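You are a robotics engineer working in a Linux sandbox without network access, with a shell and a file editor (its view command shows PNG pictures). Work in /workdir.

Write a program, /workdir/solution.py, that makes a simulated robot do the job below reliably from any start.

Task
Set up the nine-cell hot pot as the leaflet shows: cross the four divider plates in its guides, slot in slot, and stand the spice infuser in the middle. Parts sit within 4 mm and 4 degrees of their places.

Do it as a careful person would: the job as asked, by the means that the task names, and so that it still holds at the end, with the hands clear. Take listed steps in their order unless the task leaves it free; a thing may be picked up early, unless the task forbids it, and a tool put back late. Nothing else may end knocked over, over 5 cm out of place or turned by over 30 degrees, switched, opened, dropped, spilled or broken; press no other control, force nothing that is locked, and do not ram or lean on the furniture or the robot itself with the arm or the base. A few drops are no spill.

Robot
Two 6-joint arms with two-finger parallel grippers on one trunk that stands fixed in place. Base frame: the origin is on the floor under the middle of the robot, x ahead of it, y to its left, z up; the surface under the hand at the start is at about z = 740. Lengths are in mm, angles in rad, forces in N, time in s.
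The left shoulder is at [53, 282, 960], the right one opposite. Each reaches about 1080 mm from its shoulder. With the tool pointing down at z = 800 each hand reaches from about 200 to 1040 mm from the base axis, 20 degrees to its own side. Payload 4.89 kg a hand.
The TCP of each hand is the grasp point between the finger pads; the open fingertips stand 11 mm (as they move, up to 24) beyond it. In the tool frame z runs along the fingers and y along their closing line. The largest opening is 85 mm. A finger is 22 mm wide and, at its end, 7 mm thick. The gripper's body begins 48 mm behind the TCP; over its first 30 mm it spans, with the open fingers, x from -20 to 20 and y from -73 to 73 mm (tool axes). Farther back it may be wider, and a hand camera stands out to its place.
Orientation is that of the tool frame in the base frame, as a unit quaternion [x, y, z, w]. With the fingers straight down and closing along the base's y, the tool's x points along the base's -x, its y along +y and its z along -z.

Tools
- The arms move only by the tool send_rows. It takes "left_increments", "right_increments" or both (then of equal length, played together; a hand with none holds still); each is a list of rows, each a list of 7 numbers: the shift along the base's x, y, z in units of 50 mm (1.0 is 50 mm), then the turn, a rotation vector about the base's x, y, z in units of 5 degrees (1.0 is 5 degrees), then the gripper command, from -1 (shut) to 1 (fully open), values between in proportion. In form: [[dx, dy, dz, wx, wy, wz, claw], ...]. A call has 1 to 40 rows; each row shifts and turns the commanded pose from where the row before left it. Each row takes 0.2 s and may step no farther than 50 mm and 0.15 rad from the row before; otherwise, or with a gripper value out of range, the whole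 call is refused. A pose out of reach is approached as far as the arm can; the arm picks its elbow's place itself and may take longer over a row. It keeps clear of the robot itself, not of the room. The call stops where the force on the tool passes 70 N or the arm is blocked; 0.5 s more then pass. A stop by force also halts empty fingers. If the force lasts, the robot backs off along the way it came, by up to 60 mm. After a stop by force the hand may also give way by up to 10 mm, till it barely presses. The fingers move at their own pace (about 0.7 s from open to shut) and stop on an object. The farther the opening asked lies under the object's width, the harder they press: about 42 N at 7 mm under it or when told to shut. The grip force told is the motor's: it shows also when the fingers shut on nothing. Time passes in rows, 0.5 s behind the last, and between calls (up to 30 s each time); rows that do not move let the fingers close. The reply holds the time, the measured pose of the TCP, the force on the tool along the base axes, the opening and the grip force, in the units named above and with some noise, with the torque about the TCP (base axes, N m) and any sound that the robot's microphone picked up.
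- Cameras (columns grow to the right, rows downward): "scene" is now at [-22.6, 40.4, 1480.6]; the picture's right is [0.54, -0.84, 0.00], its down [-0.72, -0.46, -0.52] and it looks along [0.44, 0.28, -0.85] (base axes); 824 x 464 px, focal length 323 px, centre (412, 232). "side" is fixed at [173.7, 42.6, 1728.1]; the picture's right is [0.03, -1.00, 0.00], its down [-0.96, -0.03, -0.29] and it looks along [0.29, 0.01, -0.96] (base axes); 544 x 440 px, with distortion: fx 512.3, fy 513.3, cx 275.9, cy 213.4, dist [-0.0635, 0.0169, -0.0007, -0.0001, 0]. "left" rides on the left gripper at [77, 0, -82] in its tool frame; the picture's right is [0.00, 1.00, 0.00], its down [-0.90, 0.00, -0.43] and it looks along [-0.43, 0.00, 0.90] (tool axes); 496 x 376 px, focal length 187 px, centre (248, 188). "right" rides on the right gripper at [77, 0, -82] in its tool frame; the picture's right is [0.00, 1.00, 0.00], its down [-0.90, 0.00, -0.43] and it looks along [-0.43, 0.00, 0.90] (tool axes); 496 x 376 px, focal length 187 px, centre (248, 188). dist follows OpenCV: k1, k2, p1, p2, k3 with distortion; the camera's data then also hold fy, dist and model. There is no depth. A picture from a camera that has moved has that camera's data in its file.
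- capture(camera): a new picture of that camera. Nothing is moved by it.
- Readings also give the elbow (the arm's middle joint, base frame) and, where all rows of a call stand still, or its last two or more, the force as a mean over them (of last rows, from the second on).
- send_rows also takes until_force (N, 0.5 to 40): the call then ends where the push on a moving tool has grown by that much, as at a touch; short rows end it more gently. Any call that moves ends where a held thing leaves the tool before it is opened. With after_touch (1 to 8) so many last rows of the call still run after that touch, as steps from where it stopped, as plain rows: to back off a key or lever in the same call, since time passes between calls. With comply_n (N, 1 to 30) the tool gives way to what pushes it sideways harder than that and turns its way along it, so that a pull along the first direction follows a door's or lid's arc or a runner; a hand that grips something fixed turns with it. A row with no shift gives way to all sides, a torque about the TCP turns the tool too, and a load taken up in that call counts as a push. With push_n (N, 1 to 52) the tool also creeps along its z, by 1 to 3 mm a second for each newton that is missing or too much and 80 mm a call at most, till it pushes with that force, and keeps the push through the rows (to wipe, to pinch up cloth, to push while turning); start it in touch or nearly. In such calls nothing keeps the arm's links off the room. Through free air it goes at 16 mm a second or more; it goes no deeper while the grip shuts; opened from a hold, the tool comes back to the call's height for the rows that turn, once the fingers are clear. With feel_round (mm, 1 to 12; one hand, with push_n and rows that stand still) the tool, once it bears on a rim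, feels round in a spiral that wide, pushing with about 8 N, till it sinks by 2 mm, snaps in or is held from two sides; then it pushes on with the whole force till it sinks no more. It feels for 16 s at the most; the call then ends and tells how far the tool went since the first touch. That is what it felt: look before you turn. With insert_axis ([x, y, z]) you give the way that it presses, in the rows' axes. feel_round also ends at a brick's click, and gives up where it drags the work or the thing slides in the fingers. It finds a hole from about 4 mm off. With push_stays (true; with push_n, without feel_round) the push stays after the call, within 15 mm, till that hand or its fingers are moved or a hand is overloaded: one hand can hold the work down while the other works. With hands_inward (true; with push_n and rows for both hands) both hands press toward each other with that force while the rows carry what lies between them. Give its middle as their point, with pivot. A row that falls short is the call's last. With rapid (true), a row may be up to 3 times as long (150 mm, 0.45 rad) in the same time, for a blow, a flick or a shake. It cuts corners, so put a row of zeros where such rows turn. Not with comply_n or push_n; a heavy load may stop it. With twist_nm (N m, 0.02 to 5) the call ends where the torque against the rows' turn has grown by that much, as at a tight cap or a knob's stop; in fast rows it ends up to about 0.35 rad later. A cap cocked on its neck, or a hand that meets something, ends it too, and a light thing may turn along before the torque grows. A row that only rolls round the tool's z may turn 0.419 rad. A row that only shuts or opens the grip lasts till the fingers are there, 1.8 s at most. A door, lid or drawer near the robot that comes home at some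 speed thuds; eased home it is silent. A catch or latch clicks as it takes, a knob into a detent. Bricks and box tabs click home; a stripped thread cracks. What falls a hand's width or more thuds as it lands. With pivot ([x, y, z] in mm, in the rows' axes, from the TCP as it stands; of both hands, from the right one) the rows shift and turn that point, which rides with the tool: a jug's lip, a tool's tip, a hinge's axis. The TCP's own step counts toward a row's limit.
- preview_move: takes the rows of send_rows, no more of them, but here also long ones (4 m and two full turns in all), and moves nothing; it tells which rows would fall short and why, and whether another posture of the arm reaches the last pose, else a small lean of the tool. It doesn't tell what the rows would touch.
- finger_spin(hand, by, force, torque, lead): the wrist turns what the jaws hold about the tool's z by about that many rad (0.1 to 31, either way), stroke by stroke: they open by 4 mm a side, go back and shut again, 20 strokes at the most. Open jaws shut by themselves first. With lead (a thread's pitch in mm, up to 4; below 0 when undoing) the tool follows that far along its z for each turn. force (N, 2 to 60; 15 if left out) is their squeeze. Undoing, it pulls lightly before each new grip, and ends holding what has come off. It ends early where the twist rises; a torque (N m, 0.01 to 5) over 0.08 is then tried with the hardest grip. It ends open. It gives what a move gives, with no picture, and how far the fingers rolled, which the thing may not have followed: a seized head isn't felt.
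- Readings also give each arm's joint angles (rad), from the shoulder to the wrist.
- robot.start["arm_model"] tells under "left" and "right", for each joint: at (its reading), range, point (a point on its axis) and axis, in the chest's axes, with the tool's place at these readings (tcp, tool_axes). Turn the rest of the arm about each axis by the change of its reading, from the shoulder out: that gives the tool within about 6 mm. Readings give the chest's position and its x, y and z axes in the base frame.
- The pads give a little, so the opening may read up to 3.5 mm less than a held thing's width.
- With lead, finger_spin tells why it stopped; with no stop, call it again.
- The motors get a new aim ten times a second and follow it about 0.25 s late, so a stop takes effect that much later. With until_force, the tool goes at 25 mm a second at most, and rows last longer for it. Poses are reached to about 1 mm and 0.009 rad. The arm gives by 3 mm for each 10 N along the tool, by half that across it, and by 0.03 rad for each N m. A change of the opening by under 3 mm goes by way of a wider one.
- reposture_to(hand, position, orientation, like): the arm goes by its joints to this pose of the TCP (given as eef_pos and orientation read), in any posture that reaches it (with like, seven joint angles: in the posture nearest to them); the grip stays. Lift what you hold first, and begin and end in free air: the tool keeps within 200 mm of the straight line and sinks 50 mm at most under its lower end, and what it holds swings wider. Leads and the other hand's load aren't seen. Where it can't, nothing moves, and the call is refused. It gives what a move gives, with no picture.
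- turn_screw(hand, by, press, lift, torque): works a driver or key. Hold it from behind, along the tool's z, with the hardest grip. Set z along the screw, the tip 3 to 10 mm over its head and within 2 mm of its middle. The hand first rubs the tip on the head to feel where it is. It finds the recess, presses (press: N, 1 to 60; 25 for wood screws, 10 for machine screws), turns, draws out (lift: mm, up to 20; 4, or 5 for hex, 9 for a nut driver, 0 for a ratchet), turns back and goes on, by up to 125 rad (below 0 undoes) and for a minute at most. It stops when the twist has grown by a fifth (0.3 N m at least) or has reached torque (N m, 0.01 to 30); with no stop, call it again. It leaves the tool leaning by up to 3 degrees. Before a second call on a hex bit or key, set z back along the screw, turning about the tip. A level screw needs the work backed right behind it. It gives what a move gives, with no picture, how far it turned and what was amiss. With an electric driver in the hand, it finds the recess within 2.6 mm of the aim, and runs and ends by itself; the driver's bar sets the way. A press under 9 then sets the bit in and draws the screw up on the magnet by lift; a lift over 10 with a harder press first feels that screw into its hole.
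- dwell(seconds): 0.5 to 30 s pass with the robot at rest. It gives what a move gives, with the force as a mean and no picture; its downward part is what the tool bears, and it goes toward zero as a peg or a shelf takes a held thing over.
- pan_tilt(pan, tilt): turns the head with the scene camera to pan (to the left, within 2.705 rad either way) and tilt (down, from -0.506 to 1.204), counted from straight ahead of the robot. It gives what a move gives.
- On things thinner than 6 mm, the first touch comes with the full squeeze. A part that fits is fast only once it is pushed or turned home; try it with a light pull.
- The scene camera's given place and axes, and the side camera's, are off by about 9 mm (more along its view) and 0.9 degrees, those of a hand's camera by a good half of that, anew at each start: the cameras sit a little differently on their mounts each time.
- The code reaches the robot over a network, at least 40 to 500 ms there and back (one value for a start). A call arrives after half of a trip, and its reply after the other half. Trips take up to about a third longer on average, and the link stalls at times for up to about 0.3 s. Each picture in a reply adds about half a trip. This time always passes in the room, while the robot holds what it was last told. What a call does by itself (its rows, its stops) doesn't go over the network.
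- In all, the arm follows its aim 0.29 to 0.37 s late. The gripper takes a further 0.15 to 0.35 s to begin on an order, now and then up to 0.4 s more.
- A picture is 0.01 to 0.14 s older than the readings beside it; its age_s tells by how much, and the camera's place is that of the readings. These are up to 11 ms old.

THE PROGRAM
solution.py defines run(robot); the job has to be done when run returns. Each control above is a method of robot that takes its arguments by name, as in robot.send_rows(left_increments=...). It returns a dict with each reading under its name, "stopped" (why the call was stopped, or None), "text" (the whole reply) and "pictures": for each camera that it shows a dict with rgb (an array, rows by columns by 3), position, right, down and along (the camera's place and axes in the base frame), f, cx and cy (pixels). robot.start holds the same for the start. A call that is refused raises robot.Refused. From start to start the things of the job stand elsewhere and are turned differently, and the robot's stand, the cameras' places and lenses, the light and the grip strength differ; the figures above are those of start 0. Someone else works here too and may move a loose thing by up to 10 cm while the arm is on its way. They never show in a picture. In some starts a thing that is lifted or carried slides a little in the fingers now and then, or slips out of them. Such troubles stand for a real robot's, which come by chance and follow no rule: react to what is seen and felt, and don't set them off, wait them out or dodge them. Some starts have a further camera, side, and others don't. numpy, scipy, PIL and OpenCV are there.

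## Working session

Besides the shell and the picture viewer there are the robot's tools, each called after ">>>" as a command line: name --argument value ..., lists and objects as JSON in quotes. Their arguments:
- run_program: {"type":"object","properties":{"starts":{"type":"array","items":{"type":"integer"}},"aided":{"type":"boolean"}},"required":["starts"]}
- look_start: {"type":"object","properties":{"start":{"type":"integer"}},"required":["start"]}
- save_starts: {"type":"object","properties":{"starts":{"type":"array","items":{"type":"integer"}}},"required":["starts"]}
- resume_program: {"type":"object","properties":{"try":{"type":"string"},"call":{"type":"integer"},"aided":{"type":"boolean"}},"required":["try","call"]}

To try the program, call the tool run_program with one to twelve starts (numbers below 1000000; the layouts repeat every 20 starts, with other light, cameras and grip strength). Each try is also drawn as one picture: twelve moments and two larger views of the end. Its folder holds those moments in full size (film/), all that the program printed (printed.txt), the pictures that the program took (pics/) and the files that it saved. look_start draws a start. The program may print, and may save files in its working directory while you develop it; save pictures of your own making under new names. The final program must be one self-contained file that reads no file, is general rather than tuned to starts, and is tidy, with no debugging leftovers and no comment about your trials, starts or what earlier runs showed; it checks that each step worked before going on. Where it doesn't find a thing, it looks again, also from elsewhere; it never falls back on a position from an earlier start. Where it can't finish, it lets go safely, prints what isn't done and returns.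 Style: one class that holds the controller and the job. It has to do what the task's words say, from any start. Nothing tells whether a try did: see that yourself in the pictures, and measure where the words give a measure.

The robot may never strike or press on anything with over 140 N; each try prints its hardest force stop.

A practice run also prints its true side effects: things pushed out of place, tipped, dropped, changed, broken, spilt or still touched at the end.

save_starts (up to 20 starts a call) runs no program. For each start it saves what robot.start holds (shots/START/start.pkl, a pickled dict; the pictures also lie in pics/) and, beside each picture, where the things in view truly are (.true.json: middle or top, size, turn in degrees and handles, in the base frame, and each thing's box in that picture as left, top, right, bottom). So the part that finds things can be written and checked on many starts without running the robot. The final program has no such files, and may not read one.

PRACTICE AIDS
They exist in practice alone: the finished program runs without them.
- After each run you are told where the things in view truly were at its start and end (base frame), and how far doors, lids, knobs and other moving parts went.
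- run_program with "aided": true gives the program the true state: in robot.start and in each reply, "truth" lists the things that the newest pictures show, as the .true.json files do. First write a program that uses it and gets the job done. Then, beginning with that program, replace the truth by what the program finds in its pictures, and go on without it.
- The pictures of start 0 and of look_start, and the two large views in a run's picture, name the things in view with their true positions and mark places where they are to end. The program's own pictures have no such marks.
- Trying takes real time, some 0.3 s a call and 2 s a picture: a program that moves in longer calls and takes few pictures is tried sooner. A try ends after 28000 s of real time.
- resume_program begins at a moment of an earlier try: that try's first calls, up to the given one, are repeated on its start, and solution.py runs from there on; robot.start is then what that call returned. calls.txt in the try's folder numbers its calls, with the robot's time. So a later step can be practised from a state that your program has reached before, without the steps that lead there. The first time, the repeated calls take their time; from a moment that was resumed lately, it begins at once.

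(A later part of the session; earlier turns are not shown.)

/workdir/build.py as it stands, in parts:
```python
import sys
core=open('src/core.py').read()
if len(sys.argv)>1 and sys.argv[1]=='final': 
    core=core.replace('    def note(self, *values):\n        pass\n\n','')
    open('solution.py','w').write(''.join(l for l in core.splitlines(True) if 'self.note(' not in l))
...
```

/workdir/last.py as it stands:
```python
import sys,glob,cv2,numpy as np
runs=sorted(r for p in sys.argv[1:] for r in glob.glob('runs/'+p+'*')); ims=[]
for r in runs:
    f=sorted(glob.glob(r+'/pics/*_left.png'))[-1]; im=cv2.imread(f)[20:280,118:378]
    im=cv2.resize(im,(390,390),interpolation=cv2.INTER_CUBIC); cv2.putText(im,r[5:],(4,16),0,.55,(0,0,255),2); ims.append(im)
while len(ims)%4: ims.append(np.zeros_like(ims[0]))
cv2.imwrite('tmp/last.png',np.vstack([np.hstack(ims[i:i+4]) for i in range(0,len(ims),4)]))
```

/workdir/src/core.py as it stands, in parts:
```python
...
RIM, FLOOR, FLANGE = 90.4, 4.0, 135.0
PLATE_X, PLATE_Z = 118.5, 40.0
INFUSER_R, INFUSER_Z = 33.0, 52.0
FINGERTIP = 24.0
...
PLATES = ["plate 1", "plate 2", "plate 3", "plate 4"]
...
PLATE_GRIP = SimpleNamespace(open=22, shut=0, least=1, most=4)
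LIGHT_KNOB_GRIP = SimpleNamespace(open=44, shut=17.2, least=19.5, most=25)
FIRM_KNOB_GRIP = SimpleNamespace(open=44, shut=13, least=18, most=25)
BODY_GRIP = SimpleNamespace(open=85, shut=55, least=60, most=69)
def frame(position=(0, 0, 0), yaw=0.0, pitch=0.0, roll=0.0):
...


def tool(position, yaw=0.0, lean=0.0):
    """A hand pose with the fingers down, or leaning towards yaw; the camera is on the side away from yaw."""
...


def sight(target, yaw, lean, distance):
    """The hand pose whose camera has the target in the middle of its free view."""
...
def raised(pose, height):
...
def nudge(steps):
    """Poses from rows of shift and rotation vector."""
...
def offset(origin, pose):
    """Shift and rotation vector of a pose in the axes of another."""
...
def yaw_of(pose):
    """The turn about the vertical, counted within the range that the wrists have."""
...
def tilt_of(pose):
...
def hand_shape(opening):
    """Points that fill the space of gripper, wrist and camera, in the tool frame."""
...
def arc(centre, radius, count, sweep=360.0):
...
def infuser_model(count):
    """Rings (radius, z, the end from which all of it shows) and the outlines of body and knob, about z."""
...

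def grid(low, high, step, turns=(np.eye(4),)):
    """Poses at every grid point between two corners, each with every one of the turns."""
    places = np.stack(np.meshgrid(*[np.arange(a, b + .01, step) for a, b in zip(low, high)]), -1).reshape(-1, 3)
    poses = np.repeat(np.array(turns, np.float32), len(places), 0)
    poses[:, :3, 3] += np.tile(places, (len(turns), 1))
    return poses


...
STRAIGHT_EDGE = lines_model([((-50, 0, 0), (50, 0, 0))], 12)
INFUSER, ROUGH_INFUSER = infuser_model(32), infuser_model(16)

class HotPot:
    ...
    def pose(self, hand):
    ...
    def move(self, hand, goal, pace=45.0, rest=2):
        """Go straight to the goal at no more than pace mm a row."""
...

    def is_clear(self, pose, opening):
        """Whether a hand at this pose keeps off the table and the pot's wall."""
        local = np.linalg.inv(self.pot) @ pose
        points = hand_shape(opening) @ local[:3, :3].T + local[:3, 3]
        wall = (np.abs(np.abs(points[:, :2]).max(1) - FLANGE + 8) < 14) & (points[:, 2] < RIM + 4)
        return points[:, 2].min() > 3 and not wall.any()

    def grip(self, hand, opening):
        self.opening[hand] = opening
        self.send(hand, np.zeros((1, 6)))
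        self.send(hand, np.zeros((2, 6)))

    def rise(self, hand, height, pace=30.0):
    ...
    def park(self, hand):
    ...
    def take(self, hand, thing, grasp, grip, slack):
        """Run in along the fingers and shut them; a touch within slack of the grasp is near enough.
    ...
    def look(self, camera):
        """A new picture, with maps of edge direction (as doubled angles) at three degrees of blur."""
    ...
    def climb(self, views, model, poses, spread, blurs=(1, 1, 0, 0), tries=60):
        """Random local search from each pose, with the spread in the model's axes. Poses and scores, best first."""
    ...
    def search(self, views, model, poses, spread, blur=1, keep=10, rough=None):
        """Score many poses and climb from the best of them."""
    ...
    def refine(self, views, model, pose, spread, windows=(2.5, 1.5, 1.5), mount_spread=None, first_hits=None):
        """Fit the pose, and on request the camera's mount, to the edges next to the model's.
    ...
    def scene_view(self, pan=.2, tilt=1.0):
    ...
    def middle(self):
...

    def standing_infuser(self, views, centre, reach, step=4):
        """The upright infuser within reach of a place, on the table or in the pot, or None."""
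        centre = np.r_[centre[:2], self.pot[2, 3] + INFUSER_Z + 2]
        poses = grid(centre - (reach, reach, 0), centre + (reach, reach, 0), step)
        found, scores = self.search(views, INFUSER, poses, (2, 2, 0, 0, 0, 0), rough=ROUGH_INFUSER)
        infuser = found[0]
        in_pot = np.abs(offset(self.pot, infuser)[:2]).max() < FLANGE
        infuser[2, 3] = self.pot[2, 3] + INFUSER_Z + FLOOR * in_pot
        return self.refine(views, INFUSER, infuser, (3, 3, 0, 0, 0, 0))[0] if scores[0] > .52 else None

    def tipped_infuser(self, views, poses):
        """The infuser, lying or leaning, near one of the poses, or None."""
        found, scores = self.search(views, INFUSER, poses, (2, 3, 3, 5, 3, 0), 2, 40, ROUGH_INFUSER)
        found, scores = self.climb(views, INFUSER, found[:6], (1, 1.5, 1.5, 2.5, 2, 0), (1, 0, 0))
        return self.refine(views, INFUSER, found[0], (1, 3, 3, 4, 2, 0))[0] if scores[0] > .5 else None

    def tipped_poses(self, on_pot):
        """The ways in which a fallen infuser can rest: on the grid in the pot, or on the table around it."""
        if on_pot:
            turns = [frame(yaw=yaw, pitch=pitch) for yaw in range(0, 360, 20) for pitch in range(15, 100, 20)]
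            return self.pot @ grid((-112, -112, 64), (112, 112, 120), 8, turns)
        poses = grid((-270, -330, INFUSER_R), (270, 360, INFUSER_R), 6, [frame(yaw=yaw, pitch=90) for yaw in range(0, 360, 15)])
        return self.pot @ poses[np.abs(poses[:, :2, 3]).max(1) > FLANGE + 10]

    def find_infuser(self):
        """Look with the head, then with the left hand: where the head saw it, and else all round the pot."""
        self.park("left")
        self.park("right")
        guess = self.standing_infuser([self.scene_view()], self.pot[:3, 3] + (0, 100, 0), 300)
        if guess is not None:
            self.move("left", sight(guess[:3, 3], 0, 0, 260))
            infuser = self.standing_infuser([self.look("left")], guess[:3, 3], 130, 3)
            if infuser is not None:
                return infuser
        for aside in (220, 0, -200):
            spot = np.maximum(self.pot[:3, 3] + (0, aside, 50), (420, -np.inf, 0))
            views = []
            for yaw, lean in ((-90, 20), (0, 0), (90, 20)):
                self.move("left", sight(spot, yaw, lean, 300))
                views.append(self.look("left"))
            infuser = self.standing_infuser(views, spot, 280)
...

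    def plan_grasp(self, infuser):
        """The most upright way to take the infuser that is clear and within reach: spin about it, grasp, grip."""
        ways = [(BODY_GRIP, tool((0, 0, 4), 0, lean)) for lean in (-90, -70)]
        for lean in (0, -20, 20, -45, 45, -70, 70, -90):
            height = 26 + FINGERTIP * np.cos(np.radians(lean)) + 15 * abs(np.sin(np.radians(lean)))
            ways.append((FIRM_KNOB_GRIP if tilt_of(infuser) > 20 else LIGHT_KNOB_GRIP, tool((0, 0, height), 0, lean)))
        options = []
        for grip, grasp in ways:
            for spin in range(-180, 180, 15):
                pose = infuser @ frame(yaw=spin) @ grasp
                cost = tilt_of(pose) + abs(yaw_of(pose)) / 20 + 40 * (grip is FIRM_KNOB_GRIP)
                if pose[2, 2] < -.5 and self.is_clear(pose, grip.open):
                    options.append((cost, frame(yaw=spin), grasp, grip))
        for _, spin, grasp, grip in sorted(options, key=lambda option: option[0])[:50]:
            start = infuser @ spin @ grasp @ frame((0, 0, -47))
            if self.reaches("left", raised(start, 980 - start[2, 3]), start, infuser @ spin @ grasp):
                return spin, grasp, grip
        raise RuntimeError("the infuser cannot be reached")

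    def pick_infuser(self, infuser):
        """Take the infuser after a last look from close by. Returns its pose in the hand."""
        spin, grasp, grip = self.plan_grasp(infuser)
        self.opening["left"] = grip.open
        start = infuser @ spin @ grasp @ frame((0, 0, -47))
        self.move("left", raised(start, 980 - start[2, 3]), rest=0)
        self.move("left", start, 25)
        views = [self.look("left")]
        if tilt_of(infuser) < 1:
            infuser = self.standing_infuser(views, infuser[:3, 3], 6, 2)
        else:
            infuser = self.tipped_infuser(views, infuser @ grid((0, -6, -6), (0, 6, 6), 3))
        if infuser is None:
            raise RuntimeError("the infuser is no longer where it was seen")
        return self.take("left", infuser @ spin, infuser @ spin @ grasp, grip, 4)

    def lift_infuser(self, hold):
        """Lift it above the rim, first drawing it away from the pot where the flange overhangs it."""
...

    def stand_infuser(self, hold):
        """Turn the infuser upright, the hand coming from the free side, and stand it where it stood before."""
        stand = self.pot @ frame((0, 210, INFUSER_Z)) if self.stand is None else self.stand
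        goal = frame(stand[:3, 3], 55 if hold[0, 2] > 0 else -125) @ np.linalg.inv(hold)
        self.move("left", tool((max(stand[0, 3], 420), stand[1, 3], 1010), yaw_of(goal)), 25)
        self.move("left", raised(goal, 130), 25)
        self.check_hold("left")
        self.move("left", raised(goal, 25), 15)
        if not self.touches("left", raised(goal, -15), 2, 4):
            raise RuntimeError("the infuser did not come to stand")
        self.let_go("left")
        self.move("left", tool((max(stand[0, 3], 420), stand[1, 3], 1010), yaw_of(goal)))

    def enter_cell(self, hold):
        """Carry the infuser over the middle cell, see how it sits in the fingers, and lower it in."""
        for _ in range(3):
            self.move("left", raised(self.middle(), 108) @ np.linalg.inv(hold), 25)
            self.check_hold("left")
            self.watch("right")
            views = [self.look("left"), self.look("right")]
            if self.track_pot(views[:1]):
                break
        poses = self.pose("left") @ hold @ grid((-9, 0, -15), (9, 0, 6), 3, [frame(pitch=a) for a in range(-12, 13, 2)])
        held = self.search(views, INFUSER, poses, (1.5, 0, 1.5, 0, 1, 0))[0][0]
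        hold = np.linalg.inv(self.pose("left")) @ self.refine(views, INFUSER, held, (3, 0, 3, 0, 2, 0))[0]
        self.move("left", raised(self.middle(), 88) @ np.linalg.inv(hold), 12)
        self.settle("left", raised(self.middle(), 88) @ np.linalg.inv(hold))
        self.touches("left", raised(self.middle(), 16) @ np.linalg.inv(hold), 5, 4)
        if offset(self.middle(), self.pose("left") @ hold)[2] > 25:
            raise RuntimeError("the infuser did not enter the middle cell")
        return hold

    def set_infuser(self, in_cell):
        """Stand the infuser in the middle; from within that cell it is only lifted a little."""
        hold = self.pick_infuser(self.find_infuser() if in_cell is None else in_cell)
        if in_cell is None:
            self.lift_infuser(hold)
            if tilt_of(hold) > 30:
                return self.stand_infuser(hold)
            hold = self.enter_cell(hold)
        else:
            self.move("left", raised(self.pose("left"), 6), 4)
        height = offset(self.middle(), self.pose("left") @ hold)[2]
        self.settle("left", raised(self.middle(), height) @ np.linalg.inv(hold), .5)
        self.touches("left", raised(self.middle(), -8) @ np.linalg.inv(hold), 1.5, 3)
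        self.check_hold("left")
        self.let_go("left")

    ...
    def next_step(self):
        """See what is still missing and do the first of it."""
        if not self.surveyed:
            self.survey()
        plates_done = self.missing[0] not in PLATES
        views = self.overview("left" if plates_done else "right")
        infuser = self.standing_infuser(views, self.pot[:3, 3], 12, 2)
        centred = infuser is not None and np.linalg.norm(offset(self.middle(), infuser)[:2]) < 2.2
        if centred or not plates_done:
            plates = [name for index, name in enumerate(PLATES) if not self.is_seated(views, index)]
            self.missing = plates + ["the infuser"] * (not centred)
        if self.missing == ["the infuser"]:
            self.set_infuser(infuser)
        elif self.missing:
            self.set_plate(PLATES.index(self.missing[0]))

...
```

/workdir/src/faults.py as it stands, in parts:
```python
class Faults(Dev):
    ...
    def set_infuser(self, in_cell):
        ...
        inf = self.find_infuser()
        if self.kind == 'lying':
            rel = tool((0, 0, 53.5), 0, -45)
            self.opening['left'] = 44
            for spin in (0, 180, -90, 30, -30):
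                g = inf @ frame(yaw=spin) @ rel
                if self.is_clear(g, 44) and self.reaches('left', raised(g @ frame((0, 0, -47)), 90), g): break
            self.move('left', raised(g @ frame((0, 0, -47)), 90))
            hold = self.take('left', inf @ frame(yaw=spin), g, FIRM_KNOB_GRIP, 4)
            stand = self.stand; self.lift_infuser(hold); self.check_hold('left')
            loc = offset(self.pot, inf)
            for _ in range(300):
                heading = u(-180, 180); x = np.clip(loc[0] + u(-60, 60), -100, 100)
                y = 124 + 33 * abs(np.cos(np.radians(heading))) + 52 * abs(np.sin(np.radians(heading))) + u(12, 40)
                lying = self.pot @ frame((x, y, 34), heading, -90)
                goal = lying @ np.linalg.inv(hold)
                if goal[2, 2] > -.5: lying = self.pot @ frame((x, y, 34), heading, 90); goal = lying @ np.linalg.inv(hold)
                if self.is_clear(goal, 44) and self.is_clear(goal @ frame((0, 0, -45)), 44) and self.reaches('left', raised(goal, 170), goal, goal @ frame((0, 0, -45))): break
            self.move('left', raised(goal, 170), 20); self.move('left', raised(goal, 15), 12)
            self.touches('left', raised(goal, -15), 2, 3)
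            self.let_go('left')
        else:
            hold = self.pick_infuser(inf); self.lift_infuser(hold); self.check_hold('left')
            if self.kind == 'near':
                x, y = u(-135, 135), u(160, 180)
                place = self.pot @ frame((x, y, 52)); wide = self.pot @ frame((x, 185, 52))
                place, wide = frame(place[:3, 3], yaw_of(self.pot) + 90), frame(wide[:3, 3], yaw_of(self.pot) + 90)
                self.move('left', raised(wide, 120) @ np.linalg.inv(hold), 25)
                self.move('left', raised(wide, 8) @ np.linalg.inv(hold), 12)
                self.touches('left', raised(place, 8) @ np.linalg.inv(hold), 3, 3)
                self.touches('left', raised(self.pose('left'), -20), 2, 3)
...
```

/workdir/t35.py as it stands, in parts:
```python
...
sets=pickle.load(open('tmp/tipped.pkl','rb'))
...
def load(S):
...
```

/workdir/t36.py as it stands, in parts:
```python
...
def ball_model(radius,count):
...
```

```bash
cd /workdir && cp src/core.py src/core_v2.txt && python - <<'E'
s=open('src/core.py').read()
def rep(a,b,n=1):
    global s
    assert s.count(a)==n,(a,s.count(a)); s=s.replace(a,b)
rep("INFUSER_R, INFUSER_Z = 33.0, 52.0","INFUSER_R, INFUSER_Z, KNOB_Z = 33.0, 52.0, 41.0")
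rep("LIGHT_KNOB_GRIP = SimpleNamespace(open=44","LIGHT_KNOB_GRIP = SimpleNamespace(open=38")
rep("FIRM_KNOB_GRIP = SimpleNamespace(open=44","FIRM_KNOB_GRIP = SimpleNamespace(open=38")
rep('''def grid(low, high''','''def ball_model(radius, count):
    """An outline that is round from every side."""
    ring = arc((0, 0, 0), radius, count).reshape(-1, 3)

    def model(eye):
        across = np.cross(eye, (1, 0, 0))
        axes = np.stack([across, np.cross(eye, across), eye], 1)
        return (ring @ (axes / np.linalg.norm(axes, axis=2, keepdims=True))).reshape(len(eye), -1, 6), np.ones(count)
    return model


def grid(low, high''')
rep("INFUSER, ROUGH_INFUSER = infuser_model(32), infuser_model(16)","INFUSER, ROUGH_INFUSER, KNOB = infuser_model(32), infuser_model(16), ball_model(11.5, 12)")
a=s.index('    def is_clear(self'); b=s.index('    def grip(self')
s=s[:a]+'''    def is_clear(self, pose, opening):
        """Whether a hand at this pose keeps off the table, the pot's wall and the plates in it."""
        local = np.linalg.inv(self.pot) @ pose
        x, y, z = (hand_shape(opening) @ local[:3, :3].T + local[:3, 3]).T
        out = np.maximum(np.abs(x), np.abs(y))
        taken = (z < 3) | ((np.abs(out - FLANGE + 6) < 11) & (z < RIM + 4))
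        for name, across in zip(PLATES, (y - 40, y + 40, x + 40, x - 40)):
            if name not in self.missing:
                taken |= (np.abs(across) < 4) & (out < FLANGE) & (z < FLOOR + 2 * PLATE_Z + 1)
        return not taken.any()

'''+s[b:]
a=s.index('    def standing_infuser(self'); b=s.index('    def plan_grasp(self')
s=s[:a]+'''    def standing_infuser(self, views, centre, reach, step=4):
        """Score and pose of the likeliest upright infuser within reach of a place, on the table or in the pot."""
        centre = np.r_[centre[:2], self.pot[2, 3] + INFUSER_Z + 2]
        poses = grid(centre - (reach, reach, 0), centre + (reach, reach, 0), step)
        found, scores = self.search(views, INFUSER, poses, (2, 2, 0, 0, 0, 0), rough=ROUGH_INFUSER)
        infuser = found[0]
        in_pot = np.abs(offset(self.pot, infuser)[:2]).max() < FLANGE
        infuser[2, 3] = self.pot[2, 3] + INFUSER_Z + FLOOR * in_pot
        return scores[0], self.refine(views, INFUSER, infuser, (3, 3, 0, 0, 0, 0))[0]

    def fallen_infuser(self, views, centre):
        """The same for an infuser that rests in any way. Its black knob shows best, so that is sought first."""
        centre = np.r_[centre[:2], self.pot[2, 3]]
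        places = grid(centre + (-220, -170, 28), centre + (220, 170, 190), 5)
        knobs = self.search(views, KNOB, places, (2, 2, 2, 0, 0, 0), keep=16)[0][:8]
        tilts = [(0, 0, 0, a, b, 0) for a in range(-96, 97, 8) for b in range(-96, 97, 8) if np.hypot(a, b) < 101]
        poses = (knobs[:, None] @ nudge(tilts) @ frame((0, 0, -KNOB_Z))).reshape(-1, 4, 4)
        found = self.search(views, INFUSER, poses, (1.5, 1.5, 1.5, 4, 4, 0), keep=20)[0]
        found, scores = self.climb(views, INFUSER, found[:10], (1, 1, 1, 2, 2, 0), (1, 0, 0))
        return scores[0], self.refine(views, INFUSER, found[0], (3, 3, 3, 4, 4, 0))[0]

    def find_infuser(self):
        """Look with the head, then with the left hand: where the head saw it, and else all round the pot."""
        self.park("left")
        self.park("right")
        score, guess = self.standing_infuser([self.scene_view()], self.pot[:3, 3] + (0, 100, 0), 300)
        if score > .5:
            self.move("left", sight(guess[:3, 3], 0, 0, 260))
            score, infuser = self.standing_infuser([self.look("left")], guess[:3, 3], 130, 3)
            if score > .65:
                return infuser
        found = []
        for aside in (220, 0, -200):
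            spot = np.maximum(self.pot[:3, 3] + (0, aside, 50), (420, -np.inf, 0))
            views = []
            for yaw, lean in ((-90, 20), (0, 0), (90, 20)):
                self.move("left", sight(spot, yaw, lean, 300))
                views.append(self.look("left"))
            score, infuser = self.standing_infuser(views, spot, 280)
            found.append((score, infuser) if score > .6 else self.fallen_infuser(views, spot))
            if found[-1][0] > .6:
                break
        score, infuser = max(found, key=lambda candidate: candidate[0])
        if score < .52:
            raise RuntimeError("the infuser was not found")
        return infuser

'''+s[b:]
a=s.index('        views = [self.look("left")]\n        if tilt_of(infuser) < 1'); b=s.index('        return self.take("left", infuser @ spin')
s=s[:a]+'''        near = [self.look("left")]
        found, scores = self.search(near, INFUSER, infuser @ grid((-6, -6, 0), (6, 6, 0), 2), (1, 1, 0, 0, 0, 0))
        if scores[0] < .36:
            raise RuntimeError("the infuser is no longer where it was seen")
        infuser = self.refine(near, INFUSER, found[0], (3, 3, 0, 0, 0, 0))[0]
'''+s[b:]
rep('''    def stand_infuser(self, hold):''','''    def inspect_infuser(self, views, hold, swing):
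        """See how the infuser sits in the fingers now: it may have slid, and turned about its knob by up to swing."""
        hand, knob = self.pose("left"), frame((0, 0, KNOB_Z))
        turns = [frame(pitch=pitch) for pitch in range(-swing, swing + 1, 2)]
        poses = hand @ hold @ knob @ grid((-9, 0, -15), (9, 0, 6), 3, turns) @ np.linalg.inv(knob)
        held = self.search(views, INFUSER, poses, (1.5, 0, 1.5, 0, 1, 0))[0][0]
        return np.linalg.inv(hand) @ self.refine(views, INFUSER, held, (3, 0, 3, 0, 2, 0))[0]

    def stand_infuser(self, hold):''')
a=s.index('        poses = self.pose("left") @ hold @ grid((-9, 0, -15)'); b=s.index('        self.move("left", raised(self.middle(), 88) @ np.linalg.inv(hold), 12)')
s=s[:a]+'        hold = self.inspect_infuser(views, hold, 16)\n'+s[b:]
rep('''            self.lift_infuser(hold)
            if tilt_of(hold) > 30:''','''            self.lift_infuser(hold)
            if self.held["left"].grip is FIRM_KNOB_GRIP:
                hold = self.inspect_infuser([self.look("left")], hold, 90)
            if tilt_of(hold) > 30:''')
rep('''        infuser = self.standing_infuser(views, self.pot[:3, 3], 12, 2)
        centred = infuser is not None and np.linalg.norm''','''        score, infuser = self.standing_infuser(views, self.pot[:3, 3], 12, 2)
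        centred = score > .46 and np.linalg.norm''')
rep("            self.set_infuser(infuser)\n","            self.set_infuser(infuser if score > .46 else None)\n")
open('src/core.py','w').write(s)
E
cat > t38.py <<'E'
from t35 import *
class RR(R):
    def preview_move(s,**k): return dict(text='every row is in reach')
def one(k):
    S=sets[k]; J,views=load(S); t0=time.time(); c=np.array(S['truth']['centre']); J.missing=['the infuser'] if S['run']>'018' else J.missing
    spot=np.maximum(J.pot[:3,3]+(0,{2:220,0:0,-2:-200}[S['aside']],50),(420,-np.inf,0))
    s0,p0=J.standing_infuser(views,spot,280); s,p=J.fallen_infuser(views,spot); e=np.linalg.norm(p[:3,3]-c)
    txt='%s a%d tilt %d standing %.2f e%.0f fallen %.2f e%.0f t%.0f'%(S['run'],S['aside'],S['truth']['tilt'],s0,np.linalg.norm(p0[:3,3]-c),s,e,tilt_of(p))
    if e<8:
        J.reaches=lambda *a:True
        try:
            spin,g,grip=J.plan_grasp(p); P=p@spin@g; txt+=' grip %s hand tilt %.0f yaw %.0f hold tilt %.0f'%(grip.shut,tilt_of(P),yaw_of(P),tilt_of(g))
        except RuntimeError: txt+=' NO GRASP'
    return txt
if __name__=='__main__':
    cv2.setNumThreads(1)
    with Pool(2) as P:
        for t in P.imap(one,range(len(sets))): print(t,flush=True)
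E
timeout 560 python t38.py
```

```text
017_start0 a2 tilt 89 standing 0.28 e253 fallen 0.64 e4 t88 grip 55 hand tilt 7 yaw -110 hold tilt 90
017_start1 a2 tilt 89 standing 0.28 e296 fallen 0.76 e1 t87 grip 55 hand tilt 3 yaw -141 hold tilt 90
017_start1 a2 tilt 89 standing 0.28 e166 fallen 0.74 e2 t88 grip 55 hand tilt 2 yaw -49 hold tilt 90
017_start1 a2 tilt 89 standing 0.29 e146 fallen 0.68 e1 t88 grip 55 hand tilt 5 yaw -82 hold tilt 90
017_start1 a2 tilt 89 standing 0.29 e185 fallen 0.63 e1 t87 grip 55 hand tilt 12 yaw -137 hold tilt 90
017_start3 a2 tilt 89 standing 0.28 e835 fallen 0.42 e947 t88
017_start3 a0 tilt 89 standing 0.31 e832 fallen 0.51 e830 t71
017_start3 a-2 tilt 89 standing 0.29 e981 fallen 0.43 e913 t59
017_start4 a2 tilt 89 standing 0.31 e1317 fallen 0.37 e1185 t81
017_start4 a0 tilt 89 standing 0.24 e1379 fallen 0.54 e1353 t63
017_start5 a2 tilt 89 standing 0.25 e236 fallen 0.79 e1 t88 grip 55 hand tilt 2 yaw -133 hold tilt 90
017_start6 a2 tilt 89 standing 0.35 e251 fallen 0.58 e1 t87 grip 55 hand tilt 8 yaw -115 hold tilt 90
017_start6 a0 tilt 89 standing 0.25 e252 fallen 0.44 e299 t62
017_start6 a-2 tilt 89 standing 0.27 e248 fallen 0.48 e464 t29
017_start8 a2 tilt 89 standing 0.32 e295 fallen 0.82 e1 t86 grip 55 hand tilt 16 yaw 202 hold tilt 90
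017_start9 a2 tilt 89 standing 0.33 e322 fallen 0.70 e2 t89 NO GRASP
018_start0 a2 tilt 48 standing 0.28 e104 fallen 0.39 e175 t86
018_start0 a0 tilt 48 standing 0.27 e52 fallen 0.70 e1 t48 grip 55 hand tilt 22 yaw 90 hold tilt 70
018_start10 a2 tilt 0 standing 0.71 e2 fallen 0.71 e2 t0 grip 17.2 hand tilt 0 yaw -0 hold tilt 0
018_start11 a2 tilt 48 standing 0.29 e92 fallen 0.49 e93 t60
018_start11 a0 tilt 48 standing 0.29 e95 fallen 0.80 e1 t48 grip 55 hand tilt 23 yaw 89 hold tilt 70
018_start13 a2 tilt 12 standing 0.30 e293 fallen 0.65 e2 t11 grip 17.2 hand tilt 11 yaw 1 hold tilt 0
018_start13 a0 tilt 12 standing 0.31 e170 fallen 0.82 e1 t12 grip 17.2 hand tilt 8 yaw 90 hold tilt 20
018_start13 a2 tilt 11 standing 0.29 e145 fallen 0.62 e1 t11 grip 17.2 hand tilt 11 yaw 0 hold tilt 0
018_start13 a0 tilt 11 standing 0.29 e100 fallen 0.81 e1 t12 grip 17.2 hand tilt 12 yaw -0 hold tilt 0
018_start14 a2 tilt 0 standing 0.32 e242 fallen 0.79 e2 t0 grip 17.2 hand tilt 0 yaw -0 hold tilt 0
018_start14 a0 tilt 0 standing 0.30 e147 fallen 0.68 e1 t0 grip 17.2 hand tilt 0 yaw -0 hold tilt 0
018_start14 a2 tilt 0 standing 0.32 e242 fallen 0.76 e2 t0 grip 17.2 hand tilt 0 yaw 0 hold tilt 0
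018_start14 a0 tilt 0 standing 0.31 e151 fallen 0.66 e1 t0 grip 17.2 hand tilt 0 yaw 0 hold tilt 0
018_start15 a2 tilt 75 standing 0.28 e247 fallen 0.49 e203 t55
018_start15 a0 tilt 75 standing 0.29 e331 fallen 0.64 e2 t73 grip 13 hand tilt 4 yaw -9 hold tilt 70
018_start2 a2 tilt 47 standing 0.34 e97 fallen 0.75 e2 t47 grip 55 hand tilt 24 yaw -89 hold tilt 70
018_start6 a2 tilt 75 standing 0.35 e233 fallen 0.45 e190 t66
018_start6 a0 tilt 75 standing 0.27 e83 fallen 0.65 e3 t71 grip 13 hand tilt 1 yaw -87 hold tilt 70
```

```bash
cd /workdir && python - <<'E'
s=open('src/core.py').read()
a=s.index('        ways = [(BODY_GRIP'); b=s.index('        options = []')
s=s[:a]+'''        knob_grip = FIRM_KNOB_GRIP if tilt_of(infuser) > 20 else LIGHT_KNOB_GRIP
        ways = [(knob_grip, tool((0, 0, KNOB_Z), 0, lean) @ frame((0, 0, -9))) for lean in (0, -20, 20, -45, 45, -70, 70, -90)]
        ways += [(BODY_GRIP, tool((0, 0, 0), 0, lean)) for lean in (-90, -70)]
'''+s[b:]
s=s.replace("tool((0, 0, 0), 0, lean)) for lean in (-90, -70)]","tool((0, 0, 2), 0, lean)) for lean in (-90, -70)]")
open('src/core.py','w').write(s)
f=open('src/faults.py').read()
f=f.replace("            stand = self.stand; self.lift_infuser(hold)","            self.staged = True; self.lift_infuser(hold)")
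f=f.replace("hold = self.pick_infuser(inf); self.lift_infuser(hold)","hold = self.pick_infuser(inf); self.staged = True; self.lift_infuser(hold)")
f=f.replace("FIRM_KNOB_GRIP, 4)","SimpleNamespace(open=44, shut=0, least=15, most=25), 4)")
open('src/faults.py','w').write(f)
E
sed -n '/def plan_grasp/,/def pick_infuser/p' src/core.py; timeout 300 python t38.py | grep -E "017_start9|018_start(15|6|10) "; python build.py faults opt
```

```text
    def plan_grasp(self, infuser):
        """The most upright way to take the infuser that is clear and within reach: spin about it, grasp, grip."""
        knob_grip = FIRM_KNOB_GRIP if tilt_of(infuser) > 20 else LIGHT_KNOB_GRIP
        ways = [(knob_grip, tool((0, 0, KNOB_Z), 0, lean) @ frame((0, 0, -9))) for lean in (0, -20, 20, -45, 45, -70, 70, -90)]
        ways += [(BODY_GRIP, tool((0, 0, 2), 0, lean)) for lean in (-90, -70)]
        options = []
        for grip, grasp in ways:
            for spin in range(-180, 180, 15):
                pose = infuser @ frame(yaw=spin) @ grasp
                cost = tilt_of(pose) + abs(yaw_of(pose)) / 20 + 40 * (grip is FIRM_KNOB_GRIP)
                if pose[2, 2] < -.5 and self.is_clear(pose, grip.open):
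                    options.append((cost, frame(yaw=spin), grasp, grip))
        for _, spin, grasp, grip in sorted(options, key=lambda option: option[0])[:50]:
            start = infuser @ spin @ grasp @ frame((0, 0, -47))
            if self.reaches("left", raised(start, 980 - start[2, 3]), start, infuser @ spin @ grasp):
                return spin, grasp, grip
        raise RuntimeError("the infuser cannot be reached")

    def pick_infuser(self, infuser):
017_start9 a2 tilt 89 standing 0.33 e322 fallen 0.70 e2 t89 NO GRASP
018_start10 a2 tilt 0 standing 0.71 e2 fallen 0.71 e2 t0 grip 17.2 hand tilt 0 yaw -0 hold tilt 0
018_start15 a2 tilt 75 standing 0.28 e247 fallen 0.49 e203 t55
018_start15 a0 tilt 75 standing 0.29 e331 fallen 0.64 e2 t73 grip 13 hand tilt 18 yaw 171 hold tilt 90
018_start6 a2 tilt 75 standing 0.35 e233 fallen 0.45 e190 t66
018_start6 a0 tilt 75 standing 0.27 e83 fallen 0.65 e3 t71 grip 13 hand tilt 19 yaw 93 hold tilt 90
```

>>> run_program --starts '[0,2,6,10,11,13,14,15]' --aided true

```text
start 0: the program ran to its end; ended at 678 s after 382 calls; force stops 0; side effects: none; picture: runs/019_start0/film.png
truly, at the start (base frame, mm): square pot middle [419.0, 160.0, 785.0], turned -91.0 degrees; divider plate middle [422.0, -37.0, 792.0], turned -4.0 degrees; divider plate middle [419.0, -73.0, 792.0], turned -4.0 degrees; divider plate middle [416.0, -109.0, 792.0], turned -4.0 degrees; divider plate middle [414.0, -145.0, 792.0], turned -4.0 degrees; spice infuser middle [375.0, 374.0, 792.0], turned -179.0 degrees; leaflet middle [729.0, 117.0, 873.0], turned -76.0 degrees; test key middle [442.0, -490.0, 811.0], slid to -0.0 (shut 0.0, open 3.0); plate holder middle [418.0, -89.0, 758.0], turned -94.0 degrees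; leaflet middle [785.0, -520.0, 873.0], turned -90.0 degrees
truly, at the end (base frame, mm): square pot middle [419.0, 160.0, 785.0], turned -91.0 degrees; divider plate middle [420.0, 199.0, 784.0], turned -1.0 degrees; divider plate middle [419.0, 120.0, 784.0], turned -1.0 degrees; divider plate middle [380.0, 160.0, 784.0], turned 89.0 degrees; divider plate middle [459.0, 158.0, 784.0], turned 89.0 degrees; spice infuser middle [418.0, 159.0, 796.0], turned -177.0 degrees; test key middle [442.0, -490.0, 811.0], slid to -0.0 (shut 0.0, open 3.0); leaflet middle [785.0, -520.0, 873.0], turned -90.0 degrees; blue lane button middle [471.0, -644.0, 764.0], turned -90.0 degrees; plate holder middle [418.0, -91.0, 758.0], turned -95.0 degrees
truly, parts that move: test key slides from 0 (shut) to 3 (open) mm: -0 at the start, -0 to -0 on the way, -0 at the end
STAGED grid call 334 -29 130 [([392.0, 288.0, 882.0], -178.0, 0)]
The hot pot is set up.

start 2: the program ran to its end; ended at 536 s after 383 calls; force stops 0; side effects: none; picture: runs/019_start2/film.png
truly, at the start (base frame, mm): square pot middle [381.0, 155.0, 785.0], turned -92.0 degrees; divider plate middle [327.0, -43.0, 792.0], turned 7.0 degrees; divider plate middle [331.0, -78.0, 792.0], turned 7.0 degrees; divider plate middle [336.0, -114.0, 792.0], turned 7.0 degrees; divider plate middle [340.0, -150.0, 792.0], turned 7.0 degrees; spice infuser middle [437.0, 361.0, 792.0], turned -154.0 degrees; leaflet middle [724.0, 147.0, 873.0], turned -99.0 degrees; test key middle [442.0, -490.0, 811.0], slid to -0.0 (shut 0.0, open 3.0); plate holder middle [333.0, -95.0, 758.0], turned -83.0 degrees
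truly, at the end (base frame, mm): square pot middle [381.0, 155.0, 785.0], turned -92.0 degrees; divider plate middle [382.0, 194.0, 784.0], turned -2.0 degrees; divider plate middle [380.0, 114.0, 784.0], turned -2.0 degrees; divider plate middle [341.0, 155.0, 784.0], turned 88.0 degrees; divider plate middle [421.0, 153.0, 784.0], turned 88.0 degrees; spice infuser middle [380.0, 155.0, 796.0], turned -154.0 degrees; test key middle [442.0, -490.0, 811.0], slid to -0.0 (shut 0.0, open 3.0); leaflet middle [785.0, -520.0, 873.0], turned -90.0 degrees; blue lane button middle [471.0, -644.0, 764.0], turned -90.0 degrees
truly, parts that move: test key slides from 0 (shut) to 3 (open) mm: -0 at the start, -0 to -0 on the way, -0 at the end
STAGED grid call 331 31 129 [([411.0, 282.0, 882.0], -154.0, 0)]
The hot pot is set up.

start 6: the program ran to its end; ended at 725 s after 450 calls; force stops 0; side effects: none; picture: runs/019_start6/film.png
truly, at the start (base frame, mm): square pot middle [495.0, 179.0, 785.0], turned -86.0 degrees; divider plate middle [544.0, -57.0, 792.0], turned -30.0 degrees; divider plate middle [526.0, -88.0, 792.0], turned -30.0 degrees; divider plate middle [508.0, -119.0, 792.0], turned -30.0 degrees; divider plate middle [489.0, -150.0, 792.0], turned -30.0 degrees; spice infuser middle [494.0, 382.0, 792.0], turned 160.0 degrees; plate holder middle [517.0, -102.0, 758.0], turned -120.0 degrees; leaflet middle [781.0, 114.0, 873.0], turned -88.0 degrees; test key middle [492.0, -490.0, 811.0], slid to -0.0 (shut 0.0, open 3.0)
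truly, at the end (base frame, mm): 
truly, parts that move: test key slides from 0 (shut) to 3 (open) mm: -0 at the start, -0 to -0 on the way, -0 at the end
STAGED grid call 333 2 35 [([499.0, 165.0, 843.0], 164.0, 45)]
SETBACK call 396 the left arm stopped: stopped in row 10 ~ the held thing left the tool; th
The hot pot is set up.

start 10: the program ran to its end; ended at 558 s after 382 calls; force stops 0; side effects: none; picture: runs/019_start10/film.png
truly, at the start (base frame, mm): square pot middle [402.0, 160.0, 785.0], turned -86.0 degrees; divider plate middle [391.0, -45.0, 792.0], turned -9.0 degrees; divider plate middle [386.0, -80.0, 792.0], turned -9.0 degrees; divider plate middle [380.0, -116.0, 792.0], turned -9.0 degrees; divider plate middle [375.0, -151.0, 792.0], turned -9.0 degrees; spice infuser middle [346.0, 383.0, 792.0], turned -77.0 degrees; leaflet middle [744.0, 192.0, 873.0], turned -94.0 degrees; plate holder middle [383.0, -97.0, 758.0], turned -99.0 degrees; test key middle [442.0, -490.0, 811.0], slid to -0.0 (shut 0.0, open 3.0); leaflet middle [785.0, -520.0, 873.0], turned -90.0 degrees
truly, at the end (base frame, mm): square pot middle [402.0, 162.0, 785.0], turned -87.0 degrees; divider plate middle [400.0, 202.0, 784.0], turned 3.0 degrees; divider plate middle [404.0, 123.0, 784.0], turned 3.0 degrees; divider plate middle [362.0, 161.0, 784.0], turned 93.0 degrees; divider plate middle [442.0, 165.0, 784.0], turned 93.0 degrees; spice infuser middle [401.0, 161.0, 796.0], turned -79.0 degrees; test key middle [442.0, -490.0, 811.0], slid to -0.0 (shut 0.0, open 3.0); leaflet middle [785.0, -520.0, 873.0], turned -90.0 degrees; blue lane button middle [471.0, -644.0, 764.0], turned -90.0 degrees
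truly, parts that move: test key slides from 0 (shut) to 3 (open) mm: -0 at the start, -0 to -0 on the way, -0 at the end
STAGED grid call 334 -24 124 [([379.0, 287.0, 882.0], -79.0, 0)]
The hot pot is set up.

start 11: the program ran to its end; ended at 546 s after 382 calls; force stops 0; side effects: none; picture: runs/019_start11/film.png
truly, at the start (base frame, mm): square pot middle [403.0, 174.0, 785.0], turned 91.0 degrees; divider plate middle [524.0, -100.0, 792.0], turned -19.0 degrees; divider plate middle [512.0, -134.0, 792.0], turned -19.0 degrees; divider plate middle [501.0, -168.0, 792.0], turned -19.0 degrees; divider plate middle [489.0, -203.0, 792.0], turned -19.0 degrees; spice infuser middle [377.0, 367.0, 792.0], turned 80.0 degrees; plate holder middle [507.0, -150.0, 758.0], turned -109.0 degrees; leaflet middle [778.0, 153.0, 873.0], turned -89.0 degrees
truly, at the end (base frame, mm): square pot middle [404.0, 174.0, 785.0], turned 91.0 degrees; divider plate middle [403.0, 215.0, 784.0], turned 1.0 degrees; divider plate middle [405.0, 135.0, 784.0], turned 1.0 degrees; divider plate middle [364.0, 174.0, 784.0], turned 91.0 degrees; divider plate middle [444.0, 175.0, 784.0], turned 91.0 degrees; spice infuser middle [403.0, 176.0, 796.0], turned 72.0 degrees; test key middle [492.0, -540.0, 811.0], slid to -0.0 (shut 0.0, open 3.0); plate holder middle [506.0, -152.0, 758.0], turned -109.0 degrees
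truly, parts that move: test key slides from 0 (shut) to 3 (open) mm: -0 at the start, -0 to -0 on the way, -0 at the end
STAGED grid call 338 -15 117 [([404.0, 254.0, 796.0], 72.0, 0)]
The hot pot is set up.

start 13: the program ran to its end; ended at 632 s after 382 calls; force stops 0; side effects: none; picture: runs/019_start13/film.png
truly, at the start (base frame, mm): square pot middle [438.0, 258.0, 785.0], turned -90.0 degrees; divider plate middle [476.0, 51.0, 792.0], turned -4.0 degrees; divider plate middle [473.0, 15.0, 792.0], turned -4.0 degrees; divider plate middle [470.0, -21.0, 792.0], turned -4.0 degrees; divider plate middle [467.0, -57.0, 792.0], turned -4.0 degrees; spice infuser middle [380.0, 476.0, 792.0], turned 166.0 degrees; plate holder middle [472.0, -2.0, 758.0], turned -94.0 degrees; test key middle [492.0, -390.0, 811.0], slid to -0.0 (shut 0.0, open 3.0); leaflet middle [731.0, 124.0, 873.0], turned -83.0 degrees
truly, at the end (base frame, mm): 
truly, parts that move: test key slides from 0 (shut) to 3 (open) mm: -0 at the start, -0 to -0 on the way, -0 at the end
STAGED grid call 338 -30 117 [([408.0, 364.0, 880.0], 167.0, 12)]
The hot pot is set up.

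start 14: the program ran to its end; ended at 580 s after 381 calls; force stops 0; side effects: none; picture: runs/019_start14/film.png
truly, at the start (base frame, mm): square pot middle [382.0, 243.0, 785.0], turned -95.0 degrees; divider plate middle [347.0, 0.0, 792.0], turned -16.0 degrees; divider plate middle [337.0, -35.0, 792.0], turned -16.0 degrees; divider plate middle [327.0, -69.0, 792.0], turned -16.0 degrees; divider plate middle [318.0, -104.0, 792.0], turned -16.0 degrees; spice infuser middle [476.0, 446.0, 792.0], turned 97.0 degrees; plate holder middle [333.0, -51.0, 758.0], turned -106.0 degrees; leaflet middle [679.0, 159.0, 873.0], turned -95.0 degrees; test key middle [442.0, -440.0, 811.0], slid to -0.0 (shut 0.0, open 3.0)
truly, at the end (base frame, mm): square pot middle [382.0, 243.0, 785.0], turned -95.0 degrees; divider plate middle [386.0, 283.0, 784.0], turned -5.0 degrees; divider plate middle [378.0, 204.0, 784.0], turned -5.0 degrees; divider plate middle [342.0, 247.0, 784.0], turned 85.0 degrees; divider plate middle [422.0, 240.0, 784.0], turned 85.0 degrees; spice infuser middle [382.0, 243.0, 796.0], turned 99.0 degrees; test key middle [442.0, -440.0, 811.0], slid to -0.0 (shut 0.0, open 3.0); leaflet middle [785.0, -470.0, 873.0], turned -90.0 degrees; blue lane button middle [471.0, -594.0, 764.0], turned -90.0 degrees
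truly, parts that move: test key slides from 0 (shut) to 3 (open) mm: -0 at the start, -0 to -0 on the way, -0 at the end
STAGED grid call 327 46 127 [([429.0, 369.0, 882.0], 100.0, 0)]
The hot pot is set up.

start 15: the program ran to its end; ended at 630 s after 421 calls; force stops 0; side effects: none; picture: runs/019_start15/film.png
truly, at the start (base frame, mm): square pot middle [387.0, 189.0, 785.0], turned 172.0 degrees; divider plate middle [477.0, -43.0, 792.0], turned 3.0 degrees; divider plate middle [478.0, -79.0, 792.0], turned 3.0 degrees; divider plate middle [480.0, -115.0, 792.0], turned 3.0 degrees; divider plate middle [482.0, -151.0, 792.0], turned 3.0 degrees; spice infuser middle [384.0, 403.0, 792.0], turned -71.0 degrees; leaflet middle [726.0, 157.0, 873.0], turned -92.0 degrees; plate holder middle [479.0, -96.0, 758.0], turned -87.0 degrees; test key middle [442.0, -490.0, 811.0], slid to -0.0 (shut 0.0, open 3.0)
truly, at the end (base frame, mm): 
truly, parts that move: test key slides from 0 (shut) to 3 (open) mm: -0 at the start, -0 to -0 on the way, -0 at the end
STAGED grid call 339 -12 78 [([412.0, 260.0, 843.0], -79.0, 46)]
The hot pot is set up.
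```

```bash
cd /workdir && python last.py 019 && for s in 6 15; do echo == $s; awk '/STAGED/{f=1} f' runs/019_start$s/notes.txt | grep -v -E "is_seated|pic |RAISE|track_pot|overview|TRUTH|edge_is|standing_infuser>|fallen_infuser>|inspect_infuser>" | cut -c1-140 | head -60; done
```

```text
== 6
333 480.5 STAGED grid [([499.0, 165.0, 843.0], 164.0, 45)]
333 480.5 attempt>next_step None
337 489.8 next_step>standing_infuser (0.28 P[503.2 191.9 795.9   0.    0.    0. ])
343 502.9 find_infuser>standing_infuser (0.43 P[756.1  -4.5 791.9   0.    0.    0. ])
349 516.8 find_infuser>standing_infuser (0.35 P[719.5 234.2 791.9   0.    0.    0. ])
349 516.8 find_infuser>fallen_infuser (0.38 P[736.5 220.7 777.9  12.6 -26.1 -39.1])
355 535.7 find_infuser>standing_infuser (0.32 P[496.  189.1 795.9   0.    0.    0. ])
355 535.7 find_infuser>fallen_infuser (0.67 P[498.9 164.4 843.8   1.6   1.8  46.2])
355 535.7 set_infuser>find_infuser P[498.9 164.4 843.8   1.6   1.8  46.2]
356 535.7 plan_grasp>reaches True
356 535.7 pick_infuser>plan_grasp (P[ 0.  0.  0. 90.  0.  0.] P[  0.   0.   2. 180. -70. 180.] ns)
359 543.2 pick_infuser>search (P[498.3 165.3 844.9   1.6   1.8  46.2] [0.66 0.66 0.66 0.66])
359 543.2 pick_infuser>refine (P[498.6 165.2 844.7   1.6   1.8  46.2] 0.43)
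361 547.7 take>touches False
364 551.6 pick_infuser>take P[ -1.9   0.    0.7 180.   70.  180. ]
364 551.6 set_infuser>pick_infuser P[ -1.9   0.    0.7 180.   70.  180. ]
365 554.1 set_infuser>lift_infuser None
369 568.6 stand_infuser>touches True
374 579.5 set_infuser>stand_infuser None
374 579.5 set_infuser>set_infuser None
374 579.5 attempt>next_step None
378 587.6 next_step>standing_infuser (0.31 P[487.1 173.3 795.9   0.    0.    0. ])
384 602.8 find_infuser>standing_infuser (0.81 P[494.  381.1 791.9   0.    0.    0. ])
386 606.9 find_infuser>standing_infuser (1.00 P[492.4 381.5 791.9   0.    0.    0. ])
386 606.9 set_infuser>find_infuser P[492.4 381.5 791.9   0.    0.    0. ]
387 606.9 plan_grasp>reaches True
387 606.9 pick_infuser>plan_grasp (P[0. 0. 0. 0. 0. 0.] P[  0.   0.  50. 180.   0. 180.] ns)
390 611.8 pick_infuser>search (P[492.2 381.1 791.9   0.    0.    0. ] [0.92 0.92 0.92 0.92])
390 611.8 pick_infuser>refine (P[492.5 381.1 791.9   0.    0.    0. ] 0.59)
392 616.0 take>touches False
395 619.6 pick_infuser>take P[  0.   0.  50. 180.   0. 180.]
395 619.6 set_infuser>pick_infuser P[  0.   0.  50. 180.   0. 180.]
396 622.9 STOP ['set_infuser', 'lift_infuser', 'move'] stopped in row 10 (left hand): the held thing left the tool; the commanded pose is no
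396 622.9 HEARD ['heard: thud']
396 622.9 SETBACK the left arm stopped: stopped in row 10 (left hand): the held thing left the tool; the commanded pose is now the measured 
408 643.8 next_step>standing_infuser (0.31 P[485.4 176.6 795.9   0.    0.    0. ])
414 656.9 find_infuser>standing_infuser (0.70 P[495.9 344.2 791.9   0.    0.    0. ])
416 661.0 find_infuser>standing_infuser (0.98 P[494.2 344.3 791.9   0.    0.    0. ])
416 661.0 set_infuser>find_infuser P[494.2 344.3 791.9   0.    0.    0. ]
417 661.0 plan_grasp>reaches True
417 661.0 pick_infuser>plan_grasp (P[  0.   0.   0. -60.   0.   0.] P[  0.   0.  50. 180.   0. 180.] ns)
420 667.3 pick_infuser>search (P[494.6 343.7 791.9   0.    0.    0. ] [0.78 0.78 0.78 0.78])
420 667.3 pick_infuser>refine (P[494.4 343.7 791.9   0.    0.    0. ] 0.44)
422 671.5 take>touches False
425 675.4 pick_infuser>take P[  0.   0.  50. 180.   0. 180.]
425 675.4 set_infuser>pick_infuser P[  0.   0.  50. 180.   0. 180.]
427 680.9 set_infuser>lift_infuser None
431 689.8 enter_cell>inspect_infuser P[  0.9   0.   52.1 180.    0.6 180. ]
435 698.1 enter_cell>touches False
435 698.1 set_infuser>enter_cell P[  0.9   0.   52.1 180.    0.6 180. ]
439 705.1 set_infuser>touches True
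443 711.7 set_infuser>set_infuser None
443 711.7 attempt>next_step None
446 713.2 next_step>standing_infuser (0.63 P[494.5 176.4 795.9   0.    0.    0. ])
446 713.2 attempt>next_step None
== 15
339 456.3 STAGED grid [([412.0, 260.0, 843.0], -79.0, 46)]
339 456.3 attempt>next_step None
343 465.3 next_step>standing_infuser (0.27 P[397.6 199.2 796.    0.    0.    0. ])
349 477.5 find_infuser>standing_infuser (0.40 P[659.1  44.5 792.    0.    0.    0. ])
355 490.8 find_infuser>standing_infuser (0.28 P[652.2 310.3 792.    0.    0.    0. ])
355 490.8 find_infuser>fallen_infuser (0.46 P[592.7 315.5 889.7  -6.5  54.9  -3.2])
361 509.4 find_infuser>standing_infuser (0.29 P[656.8  41.4 792.    0.    0.    0. ])
361 509.4 find_infuser>fallen_infuser (0.67 P[411.  260.7 842.9   8.4  43.6  12.1])
361 509.4 set_infuser>find_infuser P[411.  260.7 842.9   8.4  43.6  12.1]
362 509.4 plan_grasp>reaches True
362 509.4 pick_infuser>plan_grasp (P[  0.   0.   0. -15.   0.   0.] P[ -6.4   0.   47.4 180.   45.  180. ] ns)
365 518.2 pick_infuser>search (P[410.7 260.3 843.2   8.4  43.6  12.1] [0.63 0.63 0.63 0.63])
365 518.2 pick_infuser>refine (P[411.3 260.7 842.7   8.4  43.6  12.1] 0.51)
367 522.2 take>touches False
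370 526.2 pick_infuser>take P[  29.   -0.   38. -180.  -45. -180.]
370 526.2 set_infuser>pick_infuser P[  29.   -0.   38. -180.  -45. -180.]
371 528.7 set_infuser>lift_infuser None
372 528.7 set_infuser>inspect_infuser P[  24.6    0.    39.6 -180.   -36.6 -180. ]
376 542.5 stand_infuser>touches True
381 551.3 set_infuser>stand_infuser None
381 551.3 set_infuser>set_infuser None
381 551.3 attempt>next_step None
385 561.6 next_step>standing_infuser (0.27 P[397.6 197.1 796.    0.    0.    0. ])
391 574.0 find_infuser>standing_infuser (0.81 P[374.  391.7 792.    0.    0.    0. ])
393 577.8 find_infuser>standing_infuser (1.02 P[373.2 392.9 792.    0.    0.    0. ])
393 577.8 set_infuser>find_infuser P[373.2 392.9 792.    0.    0.    0. ]
394 577.8 plan_grasp>reaches True
394 577.8 pick_infuser>plan_grasp (P[0. 0. 0. 0. 0. 0.] P[  0.   0.  50. 180.   0. 180.] ns)
397 582.4 pick_infuser>search (P[373.8 392.5 792.    0.    0.    0. ] [0.98 0.98 0.98 0.98])
397 582.4 pick_infuser>refine (P[373.5 392.7 792.    0.    0.    0. ] 0.69)
399 586.3 take>touches False
402 590.3 pick_infuser>take P[  0.   0.  50. 180.   0. 180.]
402 590.3 set_infuser>pick_infuser P[  0.   0.  50. 180.   0. 180.]
403 593.0 set_infuser>lift_infuser None
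407 601.8 enter_cell>inspect_infuser P[  -0.4    0.    51.6 -180.    -0.1 -180. ]
409 607.4 enter_cell>touches False
409 607.4 set_infuser>enter_cell P[  -0.4    0.    51.6 -180.    -0.1 -180. ]
410 610.8 set_infuser>touches True
414 617.0 set_infuser>set_infuser None
414 617.0 attempt>next_step None
417 618.5 next_step>standing_infuser (0.69 P[386.8 190.3 796.    0.    0.    0. ])
417 618.5 attempt>next_step None
```

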